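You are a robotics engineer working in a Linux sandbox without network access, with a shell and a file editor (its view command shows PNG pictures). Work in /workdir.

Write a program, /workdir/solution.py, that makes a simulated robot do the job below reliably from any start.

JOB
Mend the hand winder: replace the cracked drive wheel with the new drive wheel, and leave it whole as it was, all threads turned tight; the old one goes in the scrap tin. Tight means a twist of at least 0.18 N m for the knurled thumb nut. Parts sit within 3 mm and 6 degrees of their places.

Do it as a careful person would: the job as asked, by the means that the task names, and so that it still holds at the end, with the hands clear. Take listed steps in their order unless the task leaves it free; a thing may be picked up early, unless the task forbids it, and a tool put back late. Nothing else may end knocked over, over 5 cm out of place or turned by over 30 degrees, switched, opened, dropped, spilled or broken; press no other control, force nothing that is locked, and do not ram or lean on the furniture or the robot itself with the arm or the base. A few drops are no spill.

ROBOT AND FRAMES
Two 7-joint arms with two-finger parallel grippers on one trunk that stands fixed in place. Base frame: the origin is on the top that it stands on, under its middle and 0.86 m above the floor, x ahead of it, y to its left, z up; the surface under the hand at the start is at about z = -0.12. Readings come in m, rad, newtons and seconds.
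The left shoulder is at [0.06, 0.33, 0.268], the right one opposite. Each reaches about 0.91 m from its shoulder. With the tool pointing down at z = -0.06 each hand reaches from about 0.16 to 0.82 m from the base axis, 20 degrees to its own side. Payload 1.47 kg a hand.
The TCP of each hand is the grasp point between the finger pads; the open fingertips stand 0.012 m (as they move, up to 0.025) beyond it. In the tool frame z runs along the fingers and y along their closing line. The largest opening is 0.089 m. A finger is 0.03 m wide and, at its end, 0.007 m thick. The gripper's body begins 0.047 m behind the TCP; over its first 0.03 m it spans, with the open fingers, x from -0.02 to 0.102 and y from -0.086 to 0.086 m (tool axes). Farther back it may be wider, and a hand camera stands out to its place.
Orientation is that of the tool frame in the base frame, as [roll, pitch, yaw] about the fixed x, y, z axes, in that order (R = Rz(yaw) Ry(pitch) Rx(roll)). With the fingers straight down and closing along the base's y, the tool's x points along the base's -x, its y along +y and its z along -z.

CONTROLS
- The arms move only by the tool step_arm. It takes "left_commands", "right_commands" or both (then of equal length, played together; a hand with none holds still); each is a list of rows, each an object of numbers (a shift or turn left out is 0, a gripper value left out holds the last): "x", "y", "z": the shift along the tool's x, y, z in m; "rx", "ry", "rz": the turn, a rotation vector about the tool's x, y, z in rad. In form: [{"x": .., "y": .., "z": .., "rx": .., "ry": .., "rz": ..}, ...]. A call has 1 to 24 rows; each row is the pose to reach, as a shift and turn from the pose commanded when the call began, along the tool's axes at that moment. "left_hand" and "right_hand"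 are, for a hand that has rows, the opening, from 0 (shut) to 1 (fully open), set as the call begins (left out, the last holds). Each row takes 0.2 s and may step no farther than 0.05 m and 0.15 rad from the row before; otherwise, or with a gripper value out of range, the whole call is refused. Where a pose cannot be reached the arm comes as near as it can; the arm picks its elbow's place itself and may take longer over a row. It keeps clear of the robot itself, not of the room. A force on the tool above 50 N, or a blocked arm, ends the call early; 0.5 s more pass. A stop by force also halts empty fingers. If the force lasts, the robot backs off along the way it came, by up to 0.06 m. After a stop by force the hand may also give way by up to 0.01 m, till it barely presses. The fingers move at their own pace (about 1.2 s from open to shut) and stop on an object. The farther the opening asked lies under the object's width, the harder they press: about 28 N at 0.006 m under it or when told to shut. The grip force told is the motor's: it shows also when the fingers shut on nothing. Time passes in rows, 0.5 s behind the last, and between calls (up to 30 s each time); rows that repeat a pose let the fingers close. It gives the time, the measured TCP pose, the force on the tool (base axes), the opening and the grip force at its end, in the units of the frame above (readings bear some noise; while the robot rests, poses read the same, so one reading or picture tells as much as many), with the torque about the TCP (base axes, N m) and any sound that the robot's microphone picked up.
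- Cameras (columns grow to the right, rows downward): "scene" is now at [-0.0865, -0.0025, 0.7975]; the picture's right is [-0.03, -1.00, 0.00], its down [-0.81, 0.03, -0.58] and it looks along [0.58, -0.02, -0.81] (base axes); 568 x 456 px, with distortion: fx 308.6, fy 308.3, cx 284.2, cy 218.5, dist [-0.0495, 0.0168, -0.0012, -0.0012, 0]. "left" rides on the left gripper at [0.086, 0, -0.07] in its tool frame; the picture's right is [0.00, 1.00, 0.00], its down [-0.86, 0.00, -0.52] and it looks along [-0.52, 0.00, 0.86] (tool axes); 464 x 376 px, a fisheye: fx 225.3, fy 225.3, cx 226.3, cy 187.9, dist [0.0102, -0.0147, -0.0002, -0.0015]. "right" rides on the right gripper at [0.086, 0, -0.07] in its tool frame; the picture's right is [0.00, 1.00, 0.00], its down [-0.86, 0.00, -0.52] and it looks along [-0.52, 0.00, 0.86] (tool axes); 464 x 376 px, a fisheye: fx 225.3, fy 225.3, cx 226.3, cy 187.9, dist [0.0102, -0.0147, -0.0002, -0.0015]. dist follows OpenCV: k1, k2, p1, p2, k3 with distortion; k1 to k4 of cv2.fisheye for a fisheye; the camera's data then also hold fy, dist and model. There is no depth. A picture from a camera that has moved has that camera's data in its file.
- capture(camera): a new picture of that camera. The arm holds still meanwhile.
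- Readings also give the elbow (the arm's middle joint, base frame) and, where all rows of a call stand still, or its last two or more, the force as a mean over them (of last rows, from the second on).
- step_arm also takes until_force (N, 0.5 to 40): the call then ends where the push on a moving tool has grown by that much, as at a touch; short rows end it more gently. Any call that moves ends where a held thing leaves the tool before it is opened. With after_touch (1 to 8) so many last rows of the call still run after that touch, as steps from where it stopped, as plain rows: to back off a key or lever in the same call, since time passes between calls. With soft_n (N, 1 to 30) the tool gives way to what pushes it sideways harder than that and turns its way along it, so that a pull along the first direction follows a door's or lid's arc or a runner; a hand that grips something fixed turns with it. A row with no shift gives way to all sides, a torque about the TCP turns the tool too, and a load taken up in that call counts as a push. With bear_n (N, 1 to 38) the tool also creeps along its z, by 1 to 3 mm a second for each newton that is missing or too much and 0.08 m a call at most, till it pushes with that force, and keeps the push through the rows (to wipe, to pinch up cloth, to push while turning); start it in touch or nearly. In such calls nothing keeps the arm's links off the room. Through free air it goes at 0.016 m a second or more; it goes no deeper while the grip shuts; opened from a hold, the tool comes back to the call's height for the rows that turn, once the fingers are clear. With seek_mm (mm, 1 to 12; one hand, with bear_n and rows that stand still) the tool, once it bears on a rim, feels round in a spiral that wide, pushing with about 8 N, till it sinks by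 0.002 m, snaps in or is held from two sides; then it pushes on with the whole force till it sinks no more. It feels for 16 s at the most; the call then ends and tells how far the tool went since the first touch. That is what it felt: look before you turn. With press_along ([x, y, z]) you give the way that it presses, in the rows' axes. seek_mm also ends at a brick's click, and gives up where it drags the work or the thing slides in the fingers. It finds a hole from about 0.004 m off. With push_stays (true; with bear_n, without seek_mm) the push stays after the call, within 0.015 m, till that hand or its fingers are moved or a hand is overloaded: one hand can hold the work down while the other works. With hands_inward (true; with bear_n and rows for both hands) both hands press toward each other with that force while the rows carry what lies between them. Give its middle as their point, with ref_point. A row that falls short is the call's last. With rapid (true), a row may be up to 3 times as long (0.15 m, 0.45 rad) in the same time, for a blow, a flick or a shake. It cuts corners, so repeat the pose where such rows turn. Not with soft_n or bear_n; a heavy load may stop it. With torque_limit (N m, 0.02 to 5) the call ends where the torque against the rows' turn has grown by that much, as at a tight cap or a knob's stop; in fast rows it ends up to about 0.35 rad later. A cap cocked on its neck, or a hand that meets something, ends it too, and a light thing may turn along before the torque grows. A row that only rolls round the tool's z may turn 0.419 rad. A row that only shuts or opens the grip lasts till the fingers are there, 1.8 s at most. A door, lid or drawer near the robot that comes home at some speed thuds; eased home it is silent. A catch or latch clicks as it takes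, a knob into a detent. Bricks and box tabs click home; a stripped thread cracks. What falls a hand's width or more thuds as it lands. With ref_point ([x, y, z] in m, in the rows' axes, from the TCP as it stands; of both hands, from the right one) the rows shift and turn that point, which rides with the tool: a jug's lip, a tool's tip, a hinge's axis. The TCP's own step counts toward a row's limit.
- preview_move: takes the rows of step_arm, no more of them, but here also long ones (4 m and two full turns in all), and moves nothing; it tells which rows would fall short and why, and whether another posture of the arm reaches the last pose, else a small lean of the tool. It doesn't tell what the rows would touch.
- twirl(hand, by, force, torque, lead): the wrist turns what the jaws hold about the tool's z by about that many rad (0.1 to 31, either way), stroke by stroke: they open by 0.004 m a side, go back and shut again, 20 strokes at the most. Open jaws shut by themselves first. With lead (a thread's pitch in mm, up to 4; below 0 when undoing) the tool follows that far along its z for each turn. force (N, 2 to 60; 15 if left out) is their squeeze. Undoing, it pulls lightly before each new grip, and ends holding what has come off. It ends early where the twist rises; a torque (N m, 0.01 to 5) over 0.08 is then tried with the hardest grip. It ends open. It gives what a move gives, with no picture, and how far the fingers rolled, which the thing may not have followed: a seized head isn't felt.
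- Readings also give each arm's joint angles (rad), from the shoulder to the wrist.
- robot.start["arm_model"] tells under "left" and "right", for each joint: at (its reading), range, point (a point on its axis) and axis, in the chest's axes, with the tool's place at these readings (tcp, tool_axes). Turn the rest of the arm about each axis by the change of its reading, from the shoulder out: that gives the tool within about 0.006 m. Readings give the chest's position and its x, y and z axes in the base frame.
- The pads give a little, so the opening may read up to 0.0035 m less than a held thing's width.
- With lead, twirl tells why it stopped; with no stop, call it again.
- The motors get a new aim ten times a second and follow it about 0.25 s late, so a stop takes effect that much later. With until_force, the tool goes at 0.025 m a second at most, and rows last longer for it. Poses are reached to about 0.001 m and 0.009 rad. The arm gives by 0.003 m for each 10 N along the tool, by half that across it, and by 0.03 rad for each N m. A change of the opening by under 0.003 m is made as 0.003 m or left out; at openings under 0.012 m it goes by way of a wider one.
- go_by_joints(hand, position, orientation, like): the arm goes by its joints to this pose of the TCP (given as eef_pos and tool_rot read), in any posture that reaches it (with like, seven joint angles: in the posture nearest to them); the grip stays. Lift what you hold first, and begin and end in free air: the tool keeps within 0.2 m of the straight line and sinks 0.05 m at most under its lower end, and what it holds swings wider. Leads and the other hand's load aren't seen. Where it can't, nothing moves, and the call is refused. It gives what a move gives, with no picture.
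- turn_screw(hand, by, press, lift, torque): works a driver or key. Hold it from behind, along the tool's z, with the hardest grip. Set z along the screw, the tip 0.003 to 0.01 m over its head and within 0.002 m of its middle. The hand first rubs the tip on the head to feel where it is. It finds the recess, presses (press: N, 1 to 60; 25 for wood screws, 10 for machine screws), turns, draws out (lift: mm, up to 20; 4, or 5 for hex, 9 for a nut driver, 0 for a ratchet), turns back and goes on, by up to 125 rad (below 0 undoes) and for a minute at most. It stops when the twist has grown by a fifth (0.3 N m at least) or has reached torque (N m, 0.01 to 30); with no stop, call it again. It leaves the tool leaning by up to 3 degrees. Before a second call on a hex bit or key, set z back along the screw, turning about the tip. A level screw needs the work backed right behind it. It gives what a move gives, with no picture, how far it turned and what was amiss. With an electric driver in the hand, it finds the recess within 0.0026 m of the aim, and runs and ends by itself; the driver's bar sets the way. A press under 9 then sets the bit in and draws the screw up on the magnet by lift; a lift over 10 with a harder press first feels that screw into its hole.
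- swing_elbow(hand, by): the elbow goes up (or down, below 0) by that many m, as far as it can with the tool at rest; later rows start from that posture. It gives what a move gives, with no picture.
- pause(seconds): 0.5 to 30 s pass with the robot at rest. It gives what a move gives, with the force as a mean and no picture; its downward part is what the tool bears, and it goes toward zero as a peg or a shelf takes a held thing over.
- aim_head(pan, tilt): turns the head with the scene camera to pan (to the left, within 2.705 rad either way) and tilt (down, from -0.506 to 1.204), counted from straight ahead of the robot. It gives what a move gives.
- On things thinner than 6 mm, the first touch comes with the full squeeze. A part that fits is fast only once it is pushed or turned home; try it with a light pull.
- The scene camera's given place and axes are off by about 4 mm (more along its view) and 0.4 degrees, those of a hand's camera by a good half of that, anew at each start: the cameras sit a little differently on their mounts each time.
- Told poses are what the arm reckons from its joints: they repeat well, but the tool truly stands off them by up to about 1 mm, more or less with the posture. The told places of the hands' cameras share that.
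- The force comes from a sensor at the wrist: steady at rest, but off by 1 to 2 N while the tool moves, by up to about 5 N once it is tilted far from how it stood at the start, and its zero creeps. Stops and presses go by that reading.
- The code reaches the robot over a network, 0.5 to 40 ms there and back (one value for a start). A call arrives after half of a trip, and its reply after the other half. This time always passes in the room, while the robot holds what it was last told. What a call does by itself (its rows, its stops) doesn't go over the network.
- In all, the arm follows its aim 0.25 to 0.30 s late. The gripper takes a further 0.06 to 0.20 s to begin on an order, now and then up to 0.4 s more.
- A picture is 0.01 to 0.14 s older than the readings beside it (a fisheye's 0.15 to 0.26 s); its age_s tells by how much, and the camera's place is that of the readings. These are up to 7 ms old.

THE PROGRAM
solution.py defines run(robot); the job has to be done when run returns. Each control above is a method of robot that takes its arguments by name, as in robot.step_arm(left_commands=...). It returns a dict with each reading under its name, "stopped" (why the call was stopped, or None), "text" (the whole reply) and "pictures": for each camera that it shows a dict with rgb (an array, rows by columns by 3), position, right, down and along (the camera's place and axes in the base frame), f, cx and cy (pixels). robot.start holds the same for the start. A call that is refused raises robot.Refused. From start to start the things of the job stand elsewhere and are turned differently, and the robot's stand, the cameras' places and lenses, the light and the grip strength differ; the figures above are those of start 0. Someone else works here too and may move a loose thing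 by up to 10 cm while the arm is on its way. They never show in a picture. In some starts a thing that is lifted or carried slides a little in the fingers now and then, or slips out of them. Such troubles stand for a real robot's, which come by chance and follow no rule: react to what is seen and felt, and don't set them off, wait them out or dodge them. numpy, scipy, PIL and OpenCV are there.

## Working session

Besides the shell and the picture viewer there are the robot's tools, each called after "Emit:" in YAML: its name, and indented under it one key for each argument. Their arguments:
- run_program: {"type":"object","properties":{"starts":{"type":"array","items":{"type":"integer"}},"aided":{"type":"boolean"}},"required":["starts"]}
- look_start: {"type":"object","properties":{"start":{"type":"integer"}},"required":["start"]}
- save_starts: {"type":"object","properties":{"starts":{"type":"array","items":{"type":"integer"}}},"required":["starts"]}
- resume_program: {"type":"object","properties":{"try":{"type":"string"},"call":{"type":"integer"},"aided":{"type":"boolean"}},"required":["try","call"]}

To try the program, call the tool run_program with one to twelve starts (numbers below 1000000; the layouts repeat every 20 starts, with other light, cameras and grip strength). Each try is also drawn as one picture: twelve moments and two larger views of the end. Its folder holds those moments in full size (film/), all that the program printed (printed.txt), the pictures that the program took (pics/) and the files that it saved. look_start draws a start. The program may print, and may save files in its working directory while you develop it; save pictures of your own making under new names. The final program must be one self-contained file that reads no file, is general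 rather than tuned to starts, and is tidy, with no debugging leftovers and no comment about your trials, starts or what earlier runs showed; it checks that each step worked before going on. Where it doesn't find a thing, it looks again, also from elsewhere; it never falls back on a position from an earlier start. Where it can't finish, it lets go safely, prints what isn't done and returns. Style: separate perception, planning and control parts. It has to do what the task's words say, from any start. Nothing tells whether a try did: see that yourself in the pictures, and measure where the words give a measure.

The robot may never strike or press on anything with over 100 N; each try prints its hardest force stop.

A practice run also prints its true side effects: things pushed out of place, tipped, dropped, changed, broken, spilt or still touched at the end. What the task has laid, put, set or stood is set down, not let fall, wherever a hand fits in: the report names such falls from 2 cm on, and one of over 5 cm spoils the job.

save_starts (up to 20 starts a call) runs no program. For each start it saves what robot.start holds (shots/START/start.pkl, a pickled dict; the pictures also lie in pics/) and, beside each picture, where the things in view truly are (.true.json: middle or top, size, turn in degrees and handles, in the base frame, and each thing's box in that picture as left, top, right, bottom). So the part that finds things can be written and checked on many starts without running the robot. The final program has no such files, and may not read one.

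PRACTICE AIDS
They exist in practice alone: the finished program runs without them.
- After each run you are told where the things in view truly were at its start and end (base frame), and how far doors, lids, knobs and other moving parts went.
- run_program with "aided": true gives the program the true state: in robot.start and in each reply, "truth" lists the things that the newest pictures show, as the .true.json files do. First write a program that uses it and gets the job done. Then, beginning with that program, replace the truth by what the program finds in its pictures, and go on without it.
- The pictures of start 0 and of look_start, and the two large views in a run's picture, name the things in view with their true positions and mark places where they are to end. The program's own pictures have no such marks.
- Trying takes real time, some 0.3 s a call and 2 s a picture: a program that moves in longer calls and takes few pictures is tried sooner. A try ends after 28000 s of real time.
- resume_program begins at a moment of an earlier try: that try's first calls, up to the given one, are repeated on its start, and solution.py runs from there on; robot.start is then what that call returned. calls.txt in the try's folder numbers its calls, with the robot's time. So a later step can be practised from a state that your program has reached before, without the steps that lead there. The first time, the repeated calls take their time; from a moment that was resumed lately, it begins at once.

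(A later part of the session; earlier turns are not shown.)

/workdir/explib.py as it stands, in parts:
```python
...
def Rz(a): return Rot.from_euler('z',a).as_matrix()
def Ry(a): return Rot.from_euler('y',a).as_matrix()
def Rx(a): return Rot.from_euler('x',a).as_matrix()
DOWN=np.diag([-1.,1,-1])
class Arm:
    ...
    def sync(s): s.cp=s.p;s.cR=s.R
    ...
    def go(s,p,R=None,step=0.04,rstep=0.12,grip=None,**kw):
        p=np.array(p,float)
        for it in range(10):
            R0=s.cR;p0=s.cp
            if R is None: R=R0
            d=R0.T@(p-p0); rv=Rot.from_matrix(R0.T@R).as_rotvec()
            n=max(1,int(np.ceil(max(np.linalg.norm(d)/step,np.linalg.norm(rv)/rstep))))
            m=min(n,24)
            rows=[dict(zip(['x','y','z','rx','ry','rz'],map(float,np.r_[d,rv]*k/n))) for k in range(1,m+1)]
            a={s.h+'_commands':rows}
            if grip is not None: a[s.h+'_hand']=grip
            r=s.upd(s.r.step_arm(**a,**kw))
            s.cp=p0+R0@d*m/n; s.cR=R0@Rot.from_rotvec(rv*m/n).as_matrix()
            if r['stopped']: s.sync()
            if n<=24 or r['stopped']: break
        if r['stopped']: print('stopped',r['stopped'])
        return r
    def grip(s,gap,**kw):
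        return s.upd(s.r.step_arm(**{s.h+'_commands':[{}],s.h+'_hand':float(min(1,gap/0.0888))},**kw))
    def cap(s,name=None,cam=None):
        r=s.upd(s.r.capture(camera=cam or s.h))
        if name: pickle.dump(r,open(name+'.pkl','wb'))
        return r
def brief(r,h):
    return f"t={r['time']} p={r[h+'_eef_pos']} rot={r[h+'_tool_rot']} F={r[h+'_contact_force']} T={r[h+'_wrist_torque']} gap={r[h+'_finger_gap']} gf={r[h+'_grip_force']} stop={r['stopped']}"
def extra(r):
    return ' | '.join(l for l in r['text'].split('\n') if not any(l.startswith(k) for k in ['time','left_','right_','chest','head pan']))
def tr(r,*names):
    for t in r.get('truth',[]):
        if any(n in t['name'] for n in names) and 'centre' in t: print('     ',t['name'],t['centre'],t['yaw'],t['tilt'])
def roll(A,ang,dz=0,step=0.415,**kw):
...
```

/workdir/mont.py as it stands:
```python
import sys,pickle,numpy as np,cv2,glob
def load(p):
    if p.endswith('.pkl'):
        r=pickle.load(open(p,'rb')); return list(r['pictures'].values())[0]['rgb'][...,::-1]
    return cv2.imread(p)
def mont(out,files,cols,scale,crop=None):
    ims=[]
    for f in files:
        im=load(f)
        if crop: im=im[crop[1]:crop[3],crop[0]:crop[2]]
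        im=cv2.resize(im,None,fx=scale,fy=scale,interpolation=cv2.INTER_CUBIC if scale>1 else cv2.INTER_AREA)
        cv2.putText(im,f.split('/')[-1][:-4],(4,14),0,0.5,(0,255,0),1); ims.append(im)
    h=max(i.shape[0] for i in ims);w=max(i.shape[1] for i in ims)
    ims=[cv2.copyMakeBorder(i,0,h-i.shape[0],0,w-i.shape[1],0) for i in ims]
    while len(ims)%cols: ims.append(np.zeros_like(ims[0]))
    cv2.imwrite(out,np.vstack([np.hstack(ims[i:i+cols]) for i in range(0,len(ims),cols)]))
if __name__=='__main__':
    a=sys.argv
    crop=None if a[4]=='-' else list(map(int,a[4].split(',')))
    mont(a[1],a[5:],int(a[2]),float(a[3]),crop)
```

```bash
cd /workdir; cat $(ls -d runs/* | tail -1)/printed.txt | cut -c1-260
```

```text
turn 0.64 t=55.4 p=[0.3813, 0.1898, 0.0848] rot=[-3.142, -0.002, 2.431] F=[0.4, 0.2, 0.2] T=[0.04, 0.05, 0.02] gap=0.0256 gf=27.4 stop=None 2.937 left joints allow a turn about the tool's z of: [6.283, -0.175]
open t=56.3 p=[0.3813, 0.1898, 0.0847] rot=[-3.142, -0.002, 2.431] F=[0.2, 0.0, 0.4] T=[-0.02, 0.02, 0.0] gap=0.0344 gf=0.0 stop=None
back t=59.9 p=[0.3814, 0.1895, 0.0849] rot=[3.141, -0.002, 2.805] F=[0.3, -0.2, 0.3] T=[-0.01, 0.04, 0.0] gap=0.0344 gf=0.0 stop=None
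shut t=61.2 p=[0.3814, 0.1897, 0.0848] rot=[3.14, -0.002, 2.815] F=[0.4, 0.5, 0.4] T=[-0.06, 0.0, 0.0] gap=0.0259 gf=28.3 stop=None
turn 1.58 t=64.7 p=[0.3816, 0.1899, 0.0864] rot=[3.14, 0.0, 2.433] F=[-0.1, 0.7, 0.2] T=[-0.1, -0.05, -0.01] gap=0.0259 gf=27.4 stop=None 2.943 left joints allow a turn about the tool's z of: [6.283, -0.175]
open t=65.7 p=[0.3816, 0.1899, 0.0864] rot=[3.14, 0.0, 2.431] F=[0.0, 0.2, 0.2] T=[-0.04, -0.01, 0.0] gap=0.0339 gf=0.0 stop=None
back t=69.2 p=[0.3814, 0.1903, 0.0859] rot=[3.136, 0.0, 2.812] F=[0.0, 0.4, 0.1] T=[-0.07, -0.01, 0.0] gap=0.0339 gf=0.1 stop=None
shut t=70.5 p=[0.3814, 0.1899, 0.0859] rot=[3.136, 0.0, 2.813] F=[-0.5, -1.6, 0.4] T=[-0.08, 0.0, -0.01] gap=0.0256 gf=28.0 stop=None
turn 2.51 t=74.1 p=[0.3816, 0.1899, 0.0871] rot=[3.142, 0.0, 2.433] F=[0.2, 0.1, 0.2] T=[-0.02, 0.06, 0.0] gap=0.0256 gf=27.7 stop=None 2.936 left joints allow a turn about the tool's z of: [6.283, -0.175]
open t=75.2 p=[0.3816, 0.1899, 0.0871] rot=[3.142, 0.0, 2.433] F=[0.3, 0.2, 0.2] T=[-0.04, 0.04, 0.0] gap=0.0347 gf=0.0 stop=None
back t=78.8 p=[0.3817, 0.1898, 0.0864] rot=[3.136, 0.004, 2.806] F=[0.3, 0.3, 0.0] T=[-0.04, 0.04, 0.0] gap=0.0347 gf=0.1 stop=None
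shut t=80.1 p=[0.3818, 0.1895, 0.0865] rot=[3.136, 0.005, 2.817] F=[0.0, -1.7, 0.3] T=[-0.05, 0.02, -0.01] gap=0.0256 gf=28.3 stop=None
turn 3.45 t=83.8 p=[0.3816, 0.1896, 0.0878] rot=[3.138, -0.002, 2.43] F=[0.2, 0.2, 0.4] T=[-0.05, 0.04, -0.03] gap=0.0256 gf=27.8 stop=None 2.934 left joints allow a turn about the tool's z of: [6.283, -0.175]
open t=85.0 p=[0.3816, 0.1896, 0.0878] rot=[3.138, -0.002, 2.43] F=[0.3, 0.3, 0.2] T=[-0.05, 0.04, 0.0] gap=0.0344 gf=0.2 stop=None
back t=88.5 p=[0.3816, 0.1904, 0.0874] rot=[3.141, 0.005, 2.812] F=[0.0, 0.2, 0.3] T=[-0.04, 0.0, 0.01] gap=0.0344 gf=0.0 stop=None
shut t=89.8 p=[0.3814, 0.19, 0.0874] rot=[-3.14, 0.005, 2.813] F=[-0.6, -1.6, 0.5] T=[-0.09, 0.02, -0.01] gap=0.0259 gf=27.9 stop=None
turn 4.39 t=93.4 p=[0.3818, 0.1898, 0.089] rot=[-3.141, 0.0, 2.435] F=[0.1, 0.3, 0.2] T=[-0.08, 0.05, -0.02] gap=0.0259 gf=28.1 stop=None 2.934 left joints allow a turn about the tool's z of: [6.283, -0.175]
open t=94.3 p=[0.3819, 0.1898, 0.0889] rot=[-3.141, -0.001, 2.435] F=[0.1, 0.6, 0.2] T=[-0.1, 0.03, 0.0] gap=0.0339 gf=0.0 stop=None
back t=98.0 p=[0.3813, 0.1897, 0.0879] rot=[3.142, 0.0, 2.807] F=[-0.5, 0.6, -0.1] T=[-0.11, -0.05, 0.0] gap=0.0339 gf=0.1 stop=None
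shut t=99.1 p=[0.3815, 0.1898, 0.088] rot=[-3.141, 0.002, 2.815] F=[0.6, 0.7, 0.6] T=[-0.04, 0.03, 0.0] gap=0.0256 gf=27.8 stop=None
turn 5.33 t=102.6 p=[0.3818, 0.1897, 0.0895] rot=[3.14, -0.002, 2.428] F=[0.3, 0.4, 0.3] T=[-0.04, 0.07, 0.02] gap=0.0256 gf=28.3 stop=None 2.929 left joints allow a turn about the tool's z of: [6.283, -0.175]
stopped stopped in row 3 (left hand): the force on the tool changed by as much as was asked; the commanded pose now lies on the row's line, as far along as the tool got
pull t=103.7 p=[0.3818, 0.1897, 0.0895] rot=[3.14, -0.002, 2.428] F=[0.0, 0.2, 0.0] T=[-0.01, 0.04, 0.01] gap=0.0256 gf=27.8 stop=stopped in row 3 (left hand): the force on the tool changed by as much as was asked; the commanded pose now lies on the row's line
      knurled thumb nut [0.382, 0.19, 0.069] 28.0 0
      knurled thumb nut [0.382, 0.01, 0.064] -90.0 0
      winder base [0.382, 0.1, 0.037] -90.0 0
open t=105.6 p=[0.3818, 0.1908, 0.0894] rot=[3.139, -0.002, 2.426] F=[0.3, 0.0, 0.0] T=[0.0, 0.04, 0.0] gap=0.0344 gf=0.1 stop=None
back t=109.1 p=[0.382, 0.1906, 0.0892] rot=[3.138, 0.003, 2.808] F=[0.2, 0.2, 0.1] T=[-0.03, 0.02, 0.0] gap=0.0344 gf=0.0 stop=None
shut t=110.5 p=[0.3817, 0.1898, 0.0893] rot=[3.14, 0.004, 2.81] F=[-0.5, -2.3, 0.1] T=[-0.04, 0.03, -0.01] gap=0.0256 gf=27.8 stop=None
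turn 6.27 t=114.0 p=[0.3819, 0.1899, 0.0904] rot=[3.141, -0.002, 2.435] F=[0.0, 0.4, 0.1] T=[-0.07, -0.01, 0.01] gap=0.0256 gf=27.5 stop=None 2.936 left joints allow a turn about the tool's z of: [6.283, -0.175]
pull t=115.5 p=[0.3818, 0.1902, 0.0938] rot=[3.142, -0.002, 2.431] F=[0.2, 0.1, -0.3] T=[-0.01, 0.03, 0.0] gap=0.0256 gf=27.5 stop=None left joints allow a turn about the tool's z of: [6.283, -0.175]
      knurled thumb nut [0.382, 0.191, 0.073] 5.0 0
      knurled thumb nut [0.382, 0.01, 0.064] -90.0 0
      winder base [0.382, 0.1, 0.037] -90.0 0
up t=116.3 p=[0.3815, 0.1907, 0.1199] rot=[3.142, -0.002, 2.431] F=[0.2, 0.2, -0.8] T=[-0.04, 0.02, 0.0] gap=0.0256 gf=28.2 stop=None left joints allow a turn about the tool's z of: [6.283, -0.175]
      knurled thumb nut [0.382, 0.191, 0.099] 5.0 0
      knurled thumb nut [0.382, 0.01, 0.064] -90.0 0
      winder base [0.382, 0.1, 0.037] -90.0 0
```

```bash
cd /workdir; tail -2 runs/008_start2/calls.txt; cat > exp6.py <<'E'
def run(robot):
    st={'last':robot.start}
    L=Arm(robot,'left',st)
    L.cp=np.array([0.382,0.19,0.1200]); L.cR=Rz(2.431)@Rx(np.pi)
    L.go([0.382,0.19,0.097])
    r=L.go([0.382,0.19,0.085],step=0.001,until_force=3); print('touch',brief(r,'left'))
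    r=L.cap(); tr(r,'nut','base')
    tot=0
    for k in range(9):
        a=5.9
        if k==0: L.go(L.cp-[0,0,0.001])
        r=roll(L,a,a/6.283*0.001,torque_limit=0.08); tot+=a; print('turn',round(tot/6.283,2),brief(r,'left'),r['left_joint angles'][6])
        if r['stopped']: break
        if k<2:
            p=L.cp.copy()
            r=L.go(p+[0,0,0.004],step=0.001,until_force=3); print('pull',brief(r,'left'))
            r=L.cap(); tr(r,'nut','base')
            L.go(p)
        r=L.grip(0.034)
        r=roll(L,-5.9)
        r=L.grip(0.0)
    r=L.cap(); tr(r,'nut','base')
    for k in range(10):
        r=roll(L,0.06); print('tight',brief(r,'left'),r['left_joint angles'][6])
    r=L.cap(); tr(r,'nut','base')
E
cat explib.py exp6.py > solution.py
```

```text
75 116.3 s step_arm
76 116.3 s capture
```

Emit:
resume_program:
  try: "008_start2"
  call: 75
  aided: true

```text
start 2: the program ran to its end; ended at 195 s after 47 calls; force stops 0; side effects: wd nut l is still touched; picture: runs/009_start2/film.png
truly, at the start (base frame, m): large flywheel middle [0.382, 0.129, 0.05], turned -90.0 degrees; drive wheel middle [0.33, -0.121, 0.034], turned -56.0 degrees; bridge plate middle [0.382, 0.1, 0.052], turned -90.0 degrees; winding core middle [0.382, 0.072, 0.089], turned -90.0 degrees; knurled thumb nut middle [0.382, 0.19, 0.064], turned -90.0 degrees; knurled thumb nut middle [0.382, 0.01, 0.064], turned -90.0 degrees; hand crank middle [0.382, 0.129, 0.077], turned -90.0 degrees; scrap tin top [0.457, -0.15, 0.012], turned -90.0 degrees; scrap tin middle [0.457, -0.15, 0.022], turned -90.0 degrees; hand winder leaflet middle [0.642, 0.1, 0.133], turned -90.0 degrees; winder base middle [0.382, 0.1, 0.037], turned -90.0 degrees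; mending board middle [0.372, 0.1, 0.004], turned -90.0 degrees; blue napkin middle [0.464, 0.525, 0.02], its own corners [[0.387, 0.591, 0.004], [0.379, 0.444, 0.006], [0.542, 0.441, 0.004], [0.545, 0.609, 0.022]], 41% lying open; napkin tray middle [0.377, 0.525, 0.02], turned -90.0 degrees; red napkin middle [0.287, 0.522, 0.022], its own corners [[0.207, 0.609, 0.004], [0.227, 0.441, 0.021], [0.373, 0.445, 0.006], [0.367, 0.602, 0.004]], 40% lying open
truly, at the end (base frame, m): large flywheel middle [0.382, 0.13, 0.05], turned -90.0 degrees; drive wheel middle [0.33, -0.121, 0.034], turned -56.0 degrees; bridge plate middle [0.382, 0.1, 0.052], turned -90.0 degrees; winding core middle [0.27, 0.33, 0.039], turned -90.0 degrees; knurled thumb nut middle [0.382, 0.19, 0.064], turned -19.0 degrees; knurled thumb nut middle [0.382, 0.01, 0.064], turned -90.0 degrees; hand crank middle [0.271, 0.239, 0.027], turned -90.0 degrees; cracked drive wheel middle [0.382, 0.072, 0.052], turned -90.0 degrees; scrap tin top [0.457, -0.15, 0.012], turned -90.0 degrees; winder base middle [0.382, 0.1, 0.037], turned -90.0 degrees; mending board middle [0.372, 0.1, 0.004], turned -90.0 degrees; scrap tin middle [0.457, -0.15, 0.022], turned -90.0 degrees; hand winder leaflet middle [0.642, 0.1, 0.133], turned -90.0 degrees; napkin tray middle [0.377, 0.525, 0.02], turned -90.0 degrees; red napkin middle [0.287, 0.522, 0.022], its own corners [[0.207, 0.609, 0.004], [0.227, 0.441, 0.021], [0.373, 0.445, 0.006], [0.367, 0.602, 0.004]], 40% lying open; blue napkin middle [0.464, 0.525, 0.02], its own corners [[0.387, 0.591, 0.004], [0.379, 0.444, 0.006], [0.542, 0.441, 0.004], [0.545, 0.609, 0.022]], 41% lying open
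02, 2.81] F=[-2.7, -0.8, 0.0] T=[-0.09, 0.02, 0.03] gap=0.0259 gf=28.1 stop=None -2.492
turn 3.76 t=159.0 p=[0.3815, 0.1904, 0.0853] rot=[3.141, 0.004, 2.81] F=[-0.3, 0.0, -0.3] T=[-0.03, 0.07, 0.02] gap=0.0253 gf=27.7 stop=None -2.503
turn 4.7 t=169.8 p=[0.3815, 0.1903, 0.0838] rot=[-3.14, -0.002, 2.807] F=[-2.9, 0.2, 0.0] T=[-0.02, 0.01, 0.02] gap=0.0256 gf=28.1 stop=None -2.522
turn 5.63 t=179.3 p=[0.3814, 0.1902, 0.0831] rot=[-3.141, 0.002, 2.812] F=[1.2, -0.9, 0.3] T=[-0.17, 0.14, 0.02] gap=0.0256 gf=27.8 stop=None -2.534
turn 6.57 t=187.3 p=[0.3815, 0.1902, 0.0832] rot=[-3.14, 0.0, 0.101] F=[0.3, 0.2, 0.0] T=[0.0, 0.03, -0.03] gap=0.0256 gf=28.0 stop=stopped in row 8 (left hand): the torque grew by the amount asked; the commanded pose is now the measured one 0.684
      knurled thumb nut [0.382, 0.19, 0.064] 2.0 0
      knurled thumb nut [0.382, 0.01, 0.064] -90.0 0
      winder base [0.382, 0.1, 0.037] -90.0 0
tight t=188.1 p=[0.3815, 0.1903, 0.0832] rot=[-3.14, 0.0, 0.046] F=[0.1, -0.1, 0.0] T=[-0.05, 0.06, 0.1] gap=0.0256 gf=28.1 stop=None 0.632
tight t=188.8 p=[0.3815, 0.1903, 0.0831] rot=[-3.14, 0.0, -0.016] F=[0.3, 0.1, -0.1] T=[-0.02, 0.09, 0.11] gap=0.0256 gf=28.1 stop=None 0.576
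tight t=189.6 p=[0.3815, 0.1904, 0.0831] rot=[3.141, 0.0, -0.077] F=[0.6, -0.2, 0.1] T=[0.03, 0.05, 0.1] gap=0.0256 gf=27.6 stop=None 0.503
tight t=190.3 p=[0.3815, 0.1904, 0.0831] rot=[-3.142, 0.002, -0.131] F=[-0.2, 0.4, 0.3] T=[-0.02, 0.05, 0.17] gap=0.0256 gf=27.9 stop=None 0.452
tight t=191.0 p=[0.3818, 0.1904, 0.0831] rot=[-3.141, 0.0, -0.192] F=[0.3, -0.1, 0.3] T=[0.01, 0.02, 0.13] gap=0.0256 gf=27.7 stop=None 0.394
tight t=191.8 p=[0.3818, 0.1904, 0.0831] rot=[3.141, 0.0, -0.25] F=[0.2, 0.4, 0.1] T=[0.02, 0.02, 0.16] gap=0.0256 gf=28.4 stop=None 0.34
tight t=192.5 p=[0.3819, 0.1903, 0.0831] rot=[3.142, 0.0, -0.309] F=[-0.2, -0.7, 0.3] T=[0.02, 0.05, 0.32] gap=0.0256 gf=28.2 stop=None 0.284
tight t=193.2 p=[0.3819, 0.1903, 0.083] rot=[-3.141, -0.002, -0.372] F=[2.4, 0.2, 0.1] T=[0.0, -0.05, 0.23] gap=0.0256 gf=27.7 stop=None 0.229
tight t=194.0 p=[0.3813, 0.1906, 0.083] rot=[3.141, -0.002, -0.43] F=[1.3, 0.8, 0.8] T=[0.05, -0.02, 0.23] gap=0.0256 gf=28.1 stop=None 0.18
tight t=194.7 p=[0.3813, 0.1906, 0.0828] rot=[-3.141, -0.002, -0.49] F=[0.1, -0.7, 0.5] T=[-0.02, 0.04, 0.3] gap=0.0256 gf=27.7 stop=None 0.124
      knurled thumb nut [0.382, 0.19, 0.064] -19.0 0
      knurled thumb nut [0.382, 0.01, 0.064] -90.0 0
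      winder base [0.382, 0.1, 0.037] -90.0 0
```

```bash
cd /workdir; cat $(ls -d runs/* | tail -1)/printed.txt | cut -c1-220
```

```text
stopped stopped in row 8 (left hand): the force on the tool changed by as much as was asked; the commanded pose now lies on the row's line, as far along as the tool got
touch t=119.3 p=[0.3814, 0.1901, 0.0903] rot=[3.141, -0.002, 2.431] F=[0.2, -0.3, 0.1] T=[-0.03, 0.04, 0.0] gap=0.0256 gf=27.7 stop=stopped in row 8 (left hand): the force on the tool changed by as much as was asked; the
      knurled thumb nut [0.382, 0.19, 0.07] 4.0 0
      knurled thumb nut [0.382, 0.01, 0.064] -90.0 0
      winder base [0.382, 0.1, 0.037] -90.0 0
turn 0.94 t=123.6 p=[0.3815, 0.19, 0.0888] rot=[3.14, 0.002, 2.808] F=[-3.0, 1.2, 2.7] T=[0.03, 0.02, 0.03] gap=0.0256 gf=27.8 stop=None -2.471
stopped stopped in row 3 (left hand): the force on the tool changed by as much as was asked; the commanded pose now lies on the row's line, as far along as the tool got
pull t=124.7 p=[0.3815, 0.1901, 0.0888] rot=[3.14, 0.002, 2.808] F=[-0.4, -0.1, 0.1] T=[0.01, -0.01, 0.0] gap=0.0256 gf=28.4 stop=stopped in row 3 (left hand): the force on the tool changed by as much as was asked; the c
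      knurled thumb nut [0.382, 0.19, 0.069] 25.0 0
      knurled thumb nut [0.382, 0.01, 0.064] -90.0 0
      winder base [0.382, 0.1, 0.037] -90.0 0
turn 1.88 t=135.4 p=[0.3812, 0.1902, 0.0871] rot=[-3.14, 0.003, 2.813] F=[-2.4, -0.2, 0.0] T=[-0.02, 0.05, 0.0] gap=0.0256 gf=28.3 stop=None -2.473
stopped stopped in row 3 (left hand): the force on the tool changed by as much as was asked; the commanded pose now lies on the row's line, as far along as the tool got
pull t=136.5 p=[0.3812, 0.1902, 0.0871] rot=[-3.141, 0.004, 2.815] F=[-0.6, 0.2, 0.2] T=[0.01, 0.11, -0.02] gap=0.0256 gf=27.8 stop=stopped in row 3 (left hand): the force on the tool changed by as much as was asked; the
      knurled thumb nut [0.382, 0.19, 0.068] 48.0 0
      knurled thumb nut [0.382, 0.01, 0.064] -90.0 0
      winder base [0.382, 0.1, 0.037] -90.0 0
turn 2.82 t=149.1 p=[0.3815, 0.1902, 0.0858] rot=[-3.141, -0.002, 2.81] F=[-2.7, -0.8, 0.0] T=[-0.09, 0.02, 0.03] gap=0.0259 gf=28.1 stop=None -2.492
turn 3.76 t=159.0 p=[0.3815, 0.1904, 0.0853] rot=[3.141, 0.004, 2.81] F=[-0.3, 0.0, -0.3] T=[-0.03, 0.07, 0.02] gap=0.0253 gf=27.7 stop=None -2.503
turn 4.7 t=169.8 p=[0.3815, 0.1903, 0.0838] rot=[-3.14, -0.002, 2.807] F=[-2.9, 0.2, 0.0] T=[-0.02, 0.01, 0.02] gap=0.0256 gf=28.1 stop=None -2.522
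turn 5.63 t=179.3 p=[0.3814, 0.1902, 0.0831] rot=[-3.141, 0.002, 2.812] F=[1.2, -0.9, 0.3] T=[-0.17, 0.14, 0.02] gap=0.0256 gf=27.8 stop=None -2.534
turn 6.57 t=187.3 p=[0.3815, 0.1902, 0.0832] rot=[-3.14, 0.0, 0.101] F=[0.3, 0.2, 0.0] T=[0.0, 0.03, -0.03] gap=0.0256 gf=28.0 stop=stopped in row 8 (left hand): the torque grew by the amount asked; the commanded pose is
      knurled thumb nut [0.382, 0.19, 0.064] 2.0 0
      knurled thumb nut [0.382, 0.01, 0.064] -90.0 0
      winder base [0.382, 0.1, 0.037] -90.0 0
tight t=188.1 p=[0.3815, 0.1903, 0.0832] rot=[-3.14, 0.0, 0.046] F=[0.1, -0.1, 0.0] T=[-0.05, 0.06, 0.1] gap=0.0256 gf=28.1 stop=None 0.632
tight t=188.8 p=[0.3815, 0.1903, 0.0831] rot=[-3.14, 0.0, -0.016] F=[0.3, 0.1, -0.1] T=[-0.02, 0.09, 0.11] gap=0.0256 gf=28.1 stop=None 0.576
tight t=189.6 p=[0.3815, 0.1904, 0.0831] rot=[3.141, 0.0, -0.077] F=[0.6, -0.2, 0.1] T=[0.03, 0.05, 0.1] gap=0.0256 gf=27.6 stop=None 0.503
tight t=190.3 p=[0.3815, 0.1904, 0.0831] rot=[-3.142, 0.002, -0.131] F=[-0.2, 0.4, 0.3] T=[-0.02, 0.05, 0.17] gap=0.0256 gf=27.9 stop=None 0.452
tight t=191.0 p=[0.3818, 0.1904, 0.0831] rot=[-3.141, 0.0, -0.192] F=[0.3, -0.1, 0.3] T=[0.01, 0.02, 0.13] gap=0.0256 gf=27.7 stop=None 0.394
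tight t=191.8 p=[0.3818, 0.1904, 0.0831] rot=[3.141, 0.0, -0.25] F=[0.2, 0.4, 0.1] T=[0.02, 0.02, 0.16] gap=0.0256 gf=28.4 stop=None 0.34
tight t=192.5 p=[0.3819, 0.1903, 0.0831] rot=[3.142, 0.0, -0.309] F=[-0.2, -0.7, 0.3] T=[0.02, 0.05, 0.32] gap=0.0256 gf=28.2 stop=None 0.284
tight t=193.2 p=[0.3819, 0.1903, 0.083] rot=[-3.141, -0.002, -0.372] F=[2.4, 0.2, 0.1] T=[0.0, -0.05, 0.23] gap=0.0256 gf=27.7 stop=None 0.229
tight t=194.0 p=[0.3813, 0.1906, 0.083] rot=[3.141, -0.002, -0.43] F=[1.3, 0.8, 0.8] T=[0.05, -0.02, 0.23] gap=0.0256 gf=28.1 stop=None 0.18
tight t=194.7 p=[0.3813, 0.1906, 0.0828] rot=[-3.141, -0.002, -0.49] F=[0.1, -0.7, 0.5] T=[-0.02, 0.04, 0.3] gap=0.0256 gf=27.7 stop=None 0.124
      knurled thumb nut [0.382, 0.19, 0.064] -19.0 0
      knurled thumb nut [0.382, 0.01, 0.064] -90.0 0
      winder base [0.382, 0.1, 0.037] -90.0 0
```

```bash
cd /workdir; cat >> explib.py <<'E'
def q7(A): return A.st['last'][A.h+'_joint angles'][6]
def place(A,p,up=0.17,gap=0.02):
    A.go([p[0],p[1],up]); A.go([p[0],p[1],p[2]+0.005])
    r=A.go([p[0],p[1],p[2]-0.008],step=0.002,until_force=3); print('place',brief(r,A.h)[:130])
    A.grip(r[A.h+'_finger_gap']+gap); A.go([p[0],p[1],up])
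E
cat > exp7.py <<'E'
def run(robot):
    st={'last':robot.start}
    L=Arm(robot,'left',st);Rr=Arm(robot,'right',st)
    L.cp=np.array([0.382,0.19,0.1200]); L.cR=Rz(2.431)@Rx(np.pi)
    R=Rz(np.pi/2)@DOWN
    roll(L,4.0); L.go([0.382,0.19,0.2],R)
    def show(name,dz):
        L.go([0.35,0.1,0.24],R)
        L.go([0.35,-0.03,0.24+dz],Rx(-0.9)@R); Rr.cap(name)
        L.go([0.35,0.1,0.24],R)
    show('nut_u',0)
    place(L,[0.27,0.17,0.036])
    L.go([0.382,0.19,0.13]); L.cap('stud')
    L.go([0.382,0.01,0.13],grip=0.4); L.go([0.382,0.01,0.084])
    roll(L,q7(L)+2.95); L.grip(0)
    for k in range(4): 
        r=roll(L,-0.1); print('loosen',brief(r,'left'))
    r=L.cap(); tr(r,'nut')
    for k in range(7):
        a=2.95-q7(L)
        r=roll(L,-a,-a/6.283*0.001)
        if k==6: break
        r=L.grip(0.034); r=roll(L,q7(L)+2.95); r=L.grip(0.0)
    r=L.go(L.cp+[0,0,0.005],step=0.001,until_force=3); print('pull',brief(r,'left'))
    L.go([0.382,0.01,0.15]); roll(L,q7(L)+1.0); L.go([0.382,0.01,0.15],R)
    place(L,[0.27,0.11,0.036])
    L.go([0.382,0.10,0.15],grip=0.7); L.cap('p0')
    L.go([0.382,0.10,0.067]); L.cap('p1')
    r=L.grip(0); print(brief(r,'left'))
    for z in [0.070,0.075,0.08,0.085,0.09,0.1,0.12]:
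        r=L.go([0.382,0.10,z]); print(brief(r,'left'))
    r=L.cap('p2'); tr(r,'plate','wheel','base')
    L.go([0.382,0.10,0.2]); L.cap('p3')
    show('plate_u',0.0)
    place(L,[0.382,0.32,0.030])
    L.go([0.382,0.10,0.15],grip=0.45); r=L.cap('o0'); tr(r,'plate','wheel','base')
    L.go([0.382,0.0715,0.12]); L.go([0.382,0.0715,0.075]); L.cap('o1')
    r=L.grip(0); print(brief(r,'left'))
    for z in [0.078,0.082,0.09,0.1,0.12]:
        r=L.go([0.382,0.0715,z]); print(brief(r,'left'))
    r=L.cap('o2'); tr(r,'plate','wheel','base')
    L.go([0.382,0.0715,0.2]); show('old_u',0.0)
    Rr.go([0.30,-0.35,0.30],DOWN)
    place(L,[0.457,-0.15,0.061])
    L.go([0.382,0.0715,0.15],grip=1); L.cap('b0')
    L.go([0.382,0.0715,0.09]); L.cap('b1')
    L.go([0.382,0.0715,0.15]); L.go([0.33,0.0715,0.13],DOWN)
    L.go([0.33,0.0715,0.08],Ry(-0.7)@DOWN); L.cap('b2')
    L.go([0.33,0.0715,0.15],DOWN);L.go([0.33,-0.121,0.15],R,grip=0.45)
    L.go([0.33,-0.121,0.057]); r=L.grip(0); print(brief(r,'left'))
    L.go([0.33,-0.121,0.15]); L.go([0.382,0.0715,0.15]); r=L.cap('nw');tr(r,'plate','wheel','base')
E
cat explib.py exp7.py > solution.py
```

```text
(no output)
```

Emit:
resume_program:
  try: "008_start2"
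  call: 75
  aided: true

```text
start 2: the program ran to its end; ended at 282 s after 118 calls; force stops 0; side effects: wd wheel is still touched; picture: runs/010_start2/film.png
truly, at the start (base frame, m): large flywheel middle [0.382, 0.129, 0.05], turned -90.0 degrees; drive wheel middle [0.33, -0.121, 0.034], turned -56.0 degrees; bridge plate middle [0.382, 0.1, 0.052], turned -90.0 degrees; winding core middle [0.382, 0.072, 0.089], turned -90.0 degrees; knurled thumb nut middle [0.382, 0.19, 0.064], turned -90.0 degrees; knurled thumb nut middle [0.382, 0.01, 0.064], turned -90.0 degrees; hand crank middle [0.382, 0.129, 0.077], turned -90.0 degrees; scrap tin top [0.457, -0.15, 0.012], turned -90.0 degrees; scrap tin middle [0.457, -0.15, 0.022], turned -90.0 degrees; hand winder leaflet middle [0.642, 0.1, 0.133], turned -90.0 degrees; winder base middle [0.382, 0.1, 0.037], turned -90.0 degrees; mending board middle [0.372, 0.1, 0.004], turned -90.0 degrees; blue napkin middle [0.464, 0.525, 0.02], its own corners [[0.387, 0.591, 0.004], [0.379, 0.444, 0.006], [0.542, 0.441, 0.004], [0.545, 0.609, 0.022]], 41% lying open; napkin tray middle [0.377, 0.525, 0.02], turned -90.0 degrees; red napkin middle [0.287, 0.522, 0.022], its own corners [[0.207, 0.609, 0.004], [0.227, 0.441, 0.021], [0.373, 0.445, 0.006], [0.367, 0.602, 0.004]], 40% lying open
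truly, at the end (base frame, m): large flywheel middle [0.383, 0.129, 0.05], turned -90.0 degrees; drive wheel middle [0.384, 0.072, 0.127], turned -56.0 degrees; bridge plate middle [0.382, 0.321, 0.012], turned -90.0 degrees; winding core middle [0.27, 0.33, 0.039], turned -90.0 degrees; knurled thumb nut middle [0.271, 0.17, 0.016], turned 136.0 degrees; knurled thumb nut middle [0.271, 0.109, 0.016], turned 53.0 degrees; hand crank middle [0.271, 0.239, 0.027], turned -90.0 degrees; cracked drive wheel middle [0.459, -0.15, 0.038], turned -89.0 degrees; scrap tin top [0.457, -0.15, 0.012], turned -90.0 degrees; winder base middle [0.383, 0.1, 0.037], turned -90.0 degrees; mending board middle [0.372, 0.1, 0.004], turned -90.0 degrees; hand winder leaflet middle [0.642, 0.1, 0.133], turned -90.0 degrees; scrap tin middle [0.457, -0.15, 0.022], turned -90.0 degrees
0.382, 0.129, 0.05] -90.0 0
      drive wheel [0.33, -0.121, 0.034] -56.0 0
      bridge plate [0.383, 0.101, 0.105] -90.0 0
      cracked drive wheel [0.382, 0.072, 0.052] -90.0 0
      winder base [0.382, 0.1, 0.037] -90.0 0
stopped stopped in row 4 (left hand): the force on the tool changed by as much as was asked; the commanded pose now lies on the row's line, as far along as the tool got
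place t=231.9 p=[0.3812, 0.3211, 0.0319] rot=[-3.141, -0.002, -1.571] F=[0.7, 0.0, -2.1] T=[-0.01, 0.08, 0.01] gap=0.044 gf=27.5 stop=st
      large flywheel [0.382, 0.129, 0.05] -90.0 0
      drive wheel [0.33, -0.121, 0.034] -56.0 0
      bridge plate [0.382, 0.321, 0.012] -90.0 0
      cracked drive wheel [0.382, 0.072, 0.052] -90.0 0
      winder base [0.382, 0.1, 0.037] -90.0 0
t=241.1 p=[0.3818, 0.0711, 0.0744] rot=[3.138, 0.0, -1.571] F=[-2.1, 0.0, 0.2] T=[-0.06, 0.11, 0.0] gap=0.016 gf=28.0 stop=None
t=241.8 p=[0.3817, 0.0712, 0.0766] rot=[3.138, 0.0, -1.571] F=[-2.1, -0.5, -2.1] T=[-0.05, 0.12, 0.0] gap=0.016 gf=28.0 stop=None
t=242.6 p=[0.3818, 0.071, 0.0805] rot=[3.138, 0.0, -1.571] F=[-1.9, -0.5, -2.5] T=[0.0, 0.13, -0.01] gap=0.016 gf=28.4 stop=None
t=243.3 p=[0.3821, 0.0711, 0.089] rot=[3.138, 0.0, -1.571] F=[-2.3, -1.1, -2.1] T=[-0.01, 0.17, -0.01] gap=0.016 gf=27.9 stop=None
t=244.0 p=[0.3832, 0.0711, 0.1001] rot=[-3.14, -0.002, -1.571] F=[-0.1, -0.4, -1.1] T=[0.05, -0.01, 0.0] gap=0.016 gf=27.8 stop=None
t=244.8 p=[0.3823, 0.0706, 0.1201] rot=[3.141, -0.002, -1.571] F=[0.6, 0.0, -0.9] T=[-0.01, 0.09, 0.01] gap=0.016 gf=28.0 stop=None
      large flywheel [0.383, 0.129, 0.05] -90.0 0
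      drive wheel [0.33, -0.121, 0.034] -56.0 0
      bridge plate [0.382, 0.321, 0.012] -90.0 0
      cracked drive wheel [0.384, 0.071, 0.097] -89.0 0
      winder base [0.383, 0.1, 0.037] -90.0 0
stopped stopped in row 4 (left hand): the force on the tool changed by as much as was asked; the commanded pose now lies on the row's line, as far along as the tool got
place t=259.1 p=[0.4585, -0.1505, 0.0621] rot=[-3.14, 0.0, -1.564] F=[0.3, -0.1, 0.4] T=[-0.02, 0.06, 0.01] gap=0.016 gf=27.8 stop=stopp
t=279.4 p=[0.3297, -0.1202, 0.057] rot=[3.136, 0.0, -1.578] F=[-0.5, -0.1, 0.1] T=[-0.03, 0.08, -0.01] gap=0.016 gf=28.1 stop=None
      large flywheel [0.383, 0.129, 0.05] -90.0 0
      drive wheel [0.384, 0.072, 0.127] -56.0 0
      bridge plate [0.382, 0.321, 0.012] -90.0 0
      cracked drive wheel [0.459, -0.15, 0.038] -89.0 0
      winder base [0.383, 0.1, 0.037] -90.0 0
```

```bash
cd /workdir; R=$(ls -d runs/* | tail -1); cat $R/printed.txt | grep -v ^stopped | cut -c1-150;  python3 mont.py v/a.png 4 1.25 70,30,390,330 $R/{nut_u,stud,p0,p1,p3,plate_u,o0,o1,old_u,b1,b2,nw}.pkl
```

```text
place t=129.8 p=[0.2698, 0.17, 0.0361] rot=[-3.136, 0.0, -1.572] F=[-0.1, 0.4, 0.7] T=[-0.02, -0.02, 0.01] gap=0.0256 gf=28.1 stop=stopp
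loosen t=140.1 p=[0.3818, 0.01, 0.0834] rot=[3.142, 0.004, 2.974] F=[-3.0, 0.0, 1.5] T=[-0.04, -0.05, -0.04] gap=0.0248 gf=27.9 stop=None
loosen t=140.9 p=[0.3818, 0.01, 0.0834] rot=[3.141, 0.003, 3.074] F=[-2.5, -0.5, 1.1] T=[-0.02, 0.03, -0.03] gap=0.0248 gf=27.9 stop=None
loosen t=141.6 p=[0.3818, 0.0101, 0.0834] rot=[3.142, 0.003, -3.113] F=[-2.7, -0.2, 0.9] T=[-0.07, 0.01, -0.02] gap=0.0248 gf=27.5 stop=None
loosen t=142.3 p=[0.3818, 0.0101, 0.0834] rot=[-3.142, 0.002, -3.016] F=[-2.3, -0.1, 0.9] T=[-0.06, 0.03, 0.0] gap=0.0248 gf=27.9 stop=None
      knurled thumb nut [0.271, 0.17, 0.016] 136.0 0
      knurled thumb nut [0.382, 0.01, 0.064] -67.0 0
pull t=199.6 p=[0.3825, 0.0108, 0.095] rot=[3.135, 0.002, 2.351] F=[0.4, 0.0, -0.5] T=[-0.01, 0.06, -0.01] gap=0.0256 gf=28.1 stop=None
place t=208.8 p=[0.2702, 0.1102, 0.0352] rot=[3.137, 0.004, -1.573] F=[0.1, 0.5, 1.0] T=[0.0, 0.01, 0.0] gap=0.0256 gf=28.4 stop=stopped
t=215.5 p=[0.3821, 0.1004, 0.067] rot=[3.138, 0.003, -1.573] F=[0.1, -0.4, -0.1] T=[0.02, 0.1, -0.03] gap=0.044 gf=27.1 stop=None
t=216.3 p=[0.3816, 0.101, 0.0697] rot=[3.138, 0.003, -1.573] F=[0.4, 0.1, -1.8] T=[-0.02, 0.07, 0.0] gap=0.044 gf=26.8 stop=None
t=217.0 p=[0.3814, 0.101, 0.0749] rot=[3.138, 0.003, -1.573] F=[0.1, 0.3, -1.6] T=[-0.04, 0.01, 0.0] gap=0.044 gf=27.6 stop=None
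t=217.7 p=[0.3822, 0.1007, 0.0805] rot=[3.14, 0.002, -1.573] F=[0.2, 0.1, -1.7] T=[-0.01, 0.03, -0.01] gap=0.044 gf=27.6 stop=None
t=218.5 p=[0.3817, 0.1011, 0.0851] rot=[3.14, 0.003, -1.573] F=[0.4, 0.1, -1.9] T=[-0.02, 0.06, 0.0] gap=0.044 gf=27.2 stop=None
t=219.4 p=[0.3816, 0.1007, 0.0905] rot=[3.14, 0.002, -1.573] F=[0.1, 0.2, -1.5] T=[-0.03, 0.03, 0.0] gap=0.044 gf=27.6 stop=None
t=220.2 p=[0.3815, 0.1011, 0.1006] rot=[3.14, 0.002, -1.573] F=[0.5, -0.1, -1.8] T=[0.0, 0.07, -0.01] gap=0.044 gf=27.5 stop=None
t=220.9 p=[0.3817, 0.1007, 0.1197] rot=[3.14, 0.003, -1.573] F=[0.7, -0.1, -1.7] T=[0.03, 0.12, 0.0] gap=0.044 gf=27.2 stop=None
      large flywheel [0.382, 0.129, 0.05] -90.0 0
      drive wheel [0.33, -0.121, 0.034] -56.0 0
      bridge plate [0.383, 0.101, 0.105] -90.0 0
      cracked drive wheel [0.382, 0.072, 0.052] -90.0 0
      winder base [0.382, 0.1, 0.037] -90.0 0
place t=231.9 p=[0.3812, 0.3211, 0.0319] rot=[-3.141, -0.002, -1.571] F=[0.7, 0.0, -2.1] T=[-0.01, 0.08, 0.01] gap=0.044 gf=27.5 stop=st
      large flywheel [0.382, 0.129, 0.05] -90.0 0
      drive wheel [0.33, -0.121, 0.034] -56.0 0
      bridge plate [0.382, 0.321, 0.012] -90.0 0
      cracked drive wheel [0.382, 0.072, 0.052] -90.0 0
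      winder base [0.382, 0.1, 0.037] -90.0 0
t=241.1 p=[0.3818, 0.0711, 0.0744] rot=[3.138, 0.0, -1.571] F=[-2.1, 0.0, 0.2] T=[-0.06, 0.11, 0.0] gap=0.016 gf=28.0 stop=None
t=241.8 p=[0.3817, 0.0712, 0.0766] rot=[3.138, 0.0, -1.571] F=[-2.1, -0.5, -2.1] T=[-0.05, 0.12, 0.0] gap=0.016 gf=28.0 stop=None
t=242.6 p=[0.3818, 0.071, 0.0805] rot=[3.138, 0.0, -1.571] F=[-1.9, -0.5, -2.5] T=[0.0, 0.13, -0.01] gap=0.016 gf=28.4 stop=None
t=243.3 p=[0.3821, 0.0711, 0.089] rot=[3.138, 0.0, -1.571] F=[-2.3, -1.1, -2.1] T=[-0.01, 0.17, -0.01] gap=0.016 gf=27.9 stop=None
t=244.0 p=[0.3832, 0.0711, 0.1001] rot=[-3.14, -0.002, -1.571] F=[-0.1, -0.4, -1.1] T=[0.05, -0.01, 0.0] gap=0.016 gf=27.8 stop=None
t=244.8 p=[0.3823, 0.0706, 0.1201] rot=[3.141, -0.002, -1.571] F=[0.6, 0.0, -0.9] T=[-0.01, 0.09, 0.01] gap=0.016 gf=28.0 stop=None
      large flywheel [0.383, 0.129, 0.05] -90.0 0
      drive wheel [0.33, -0.121, 0.034] -56.0 0
      bridge plate [0.382, 0.321, 0.012] -90.0 0
      cracked drive wheel [0.384, 0.071, 0.097] -89.0 0
      winder base [0.383, 0.1, 0.037] -90.0 0
place t=259.1 p=[0.4585, -0.1505, 0.0621] rot=[-3.14, 0.0, -1.564] F=[0.3, -0.1, 0.4] T=[-0.02, 0.06, 0.01] gap=0.016 gf=27.8 stop=stopp
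t=279.4 p=[0.3297, -0.1202, 0.057] rot=[3.136, 0.0, -1.578] F=[-0.5, -0.1, 0.1] T=[-0.03, 0.08, -0.01] gap=0.016 gf=28.1 stop=None
      large flywheel [0.383, 0.129, 0.05] -90.0 0
      drive wheel [0.384, 0.072, 0.127] -56.0 0
      bridge plate [0.382, 0.321, 0.012] -90.0 0
      cracked drive wheel [0.459, -0.15, 0.038] -89.0 0
      winder base [0.383, 0.1, 0.037] -90.0 0
```

View /workdir/v/a.png

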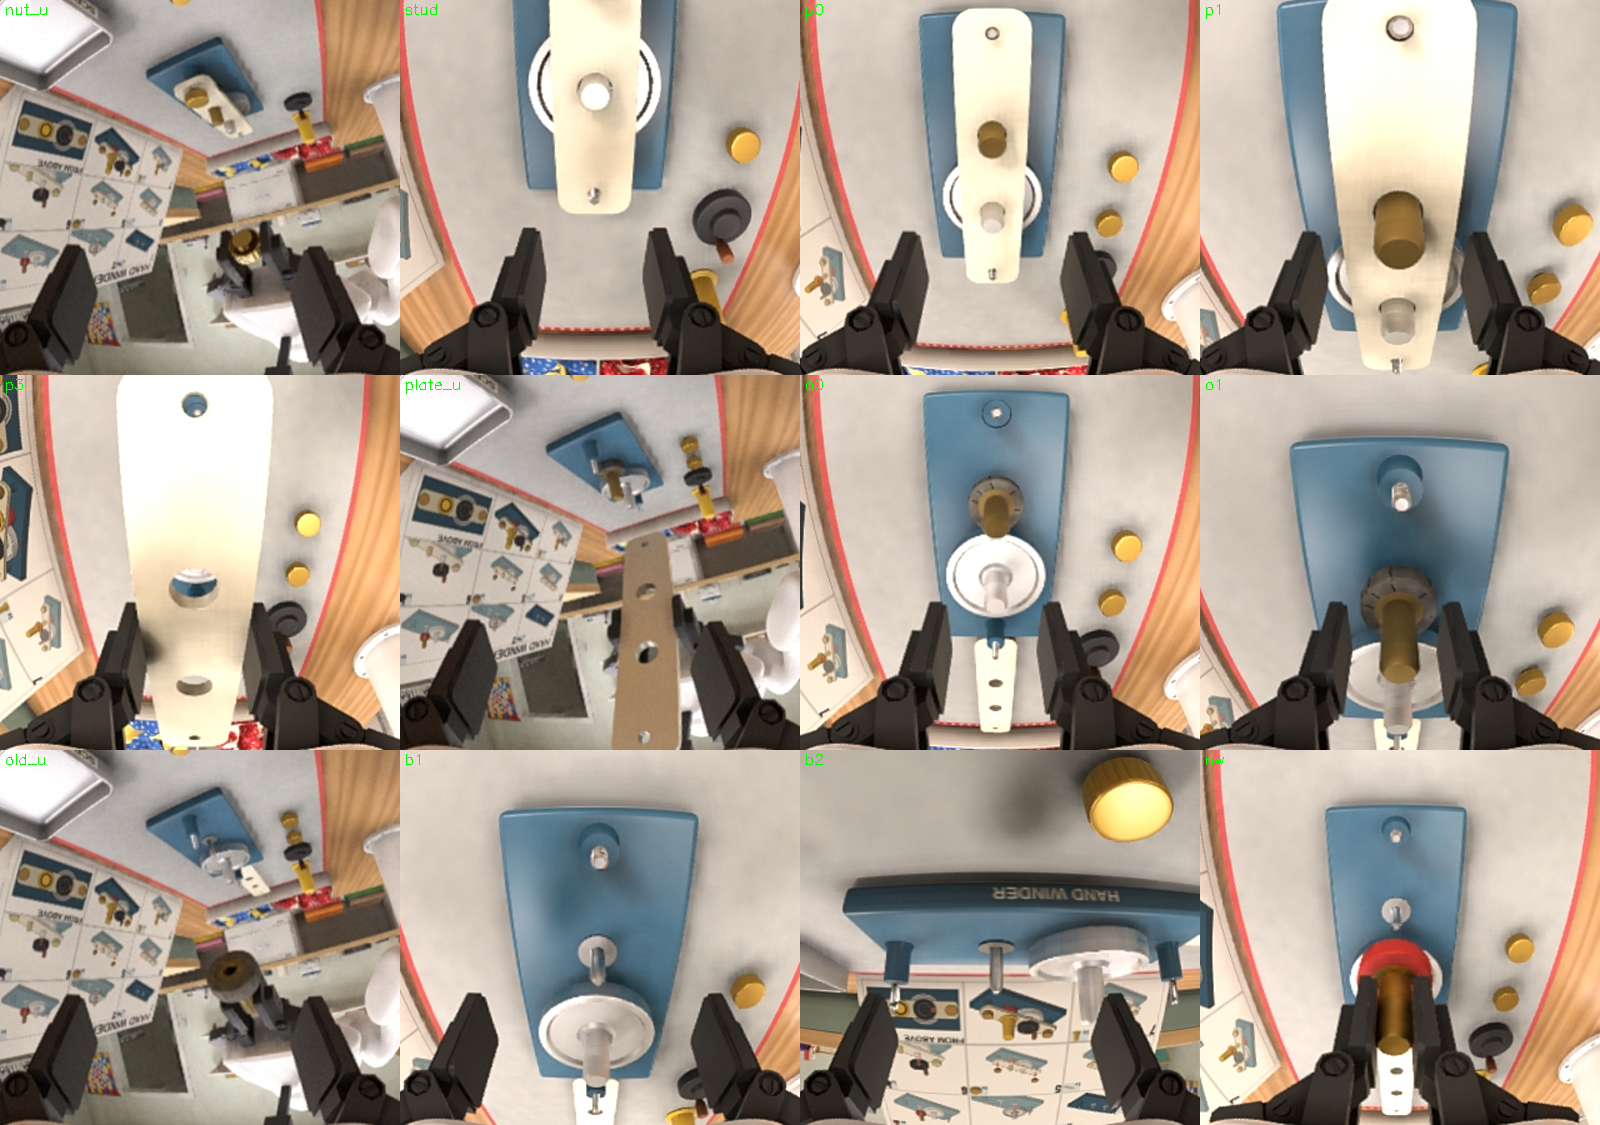

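```bash
cd /workdir; tail -2 runs/010_start2/calls.txt; cat > exp8.py <<'E'
def sb(r): return f"p={r['left_eef_pos']} F={r['left_contact_force']} {'STOP' if r['stopped'] else ''}"
def tol(L,name,c,z0,z1,offs,**kw):
    for dx,dy in offs:
        p=np.array([c[0]+dx*1e-3,c[1]+dy*1e-3])
        L.go([*p,z0+0.003]); L.go([*p,z0]); 
        r=L.go([*p,z1],step=0.004,until_force=5,**kw); print(name,dx,dy,sb(r))
        L.sync(); L.go([*L.cp[:2],z0+0.002])
    r=L.cap(); tr(r,name,'base')
def run(robot):
    st={'last':robot.start}
    L=Arm(robot,'left',st)
    R=Rz(np.pi/2)@DOWN; L.cR=R
    offs=[(0,0),(0,1),(0,2),(0,3),(0,-2),(0,-3),(2,0),(3,0),(-2,0),(-3,0)]
    c=[0.381,0.0715]
    tol(L,'drive',c,0.106,0.088,offs)
    L.go([*c,0.106]); r=L.go([*c,0.07],step=0.004,until_force=8); print('seat',sb(r)); L.grip(0.03); L.go([*c,0.15],grip=0.7)
    r=L.cap('a0'); tr(r,'drive','base')
    L.go([0.382,0.32,0.12],R); L.cap('a1'); L.go([0.3812,0.321,0.033]); L.grip(0); L.go([0.382,0.32,0.13]); L.go([0.382,0.1005,0.12]); r=L.cap('a2');tr(r,'plate')
    c=[0.382,0.1005]
    tol(L,'plate',c,0.105,0.070,offs)
    L.go([*c,0.105]); r=L.go([*c,0.066],step=0.004,until_force=8); print('seat',sb(r)); L.grip(0.06); L.go([*c,0.15],grip=0.5)
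    r=L.cap('a3'); tr(r,'plate','base')
    L.go([0.27,0.17,0.12],R);L.cap('a4'); L.go([0.27,0.17,0.036]); L.grip(0); L.go([0.27,0.17,0.12]); L.go([0.382,0.19,0.11]); r=L.cap('a5');tr(r,'nut')
    c=[0.382,0.19]
    tol(L,'nut',c,0.098,0.086,offs)
    L.go([*c,0.12]); place(L,[0.27,0.17,0.036],0.12)
    L.go([0.27,0.24,0.15],grip=0.85);L.cap('a6'); L.go([0.27,0.24,0.033]); L.grip(0); L.go([0.27,0.24,0.13]); L.go([0.382,0.129,0.12]); r=L.cap('a7');tr(r,'crank')
    c=[0.382,0.1295]
    tol(L,'crank',c,0.103,0.090,offs)
    L.go([*c,0.103]); r=L.go([*c,0.078],step=0.004,until_force=15); print('seat',sb(r),extra(r)); L.grip(0.07); L.go([*c,0.17],grip=0.6)
    r=L.cap('a8'); tr(r,'crank','base')
    L.go([0.27,0.33,0.15]);L.cap('a9'); L.go([0.27,0.33,0.06]); L.grip(0); L.go([0.27,0.33,0.18]); L.go([0.382,0.072,0.17]); r=L.cap('a10');tr(r,'core')
    c=[0.382,0.072]
    tol(L,'core',c,0.136,0.120,offs)
    L.go([*c,0.136]); r=L.go([*c,0.105],step=0.004,until_force=15); print('seat',sb(r),extra(r)); L.grip(0.05); L.go([*c,0.2],grip=0.6)
    r=L.cap('a11'); tr(r,'crank','base','core')
E
sed -i "s/if r\['stopped'\]: print('stopped',r\['stopped'\])/if r['stopped'] and 'as was asked' not in r['stopped']: print('stopped',r['stopped'])/" explib.py; cat explib.py exp8.py > solution.py
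```

```text
192 282.3 s step_arm
193 282.3 s capture
```

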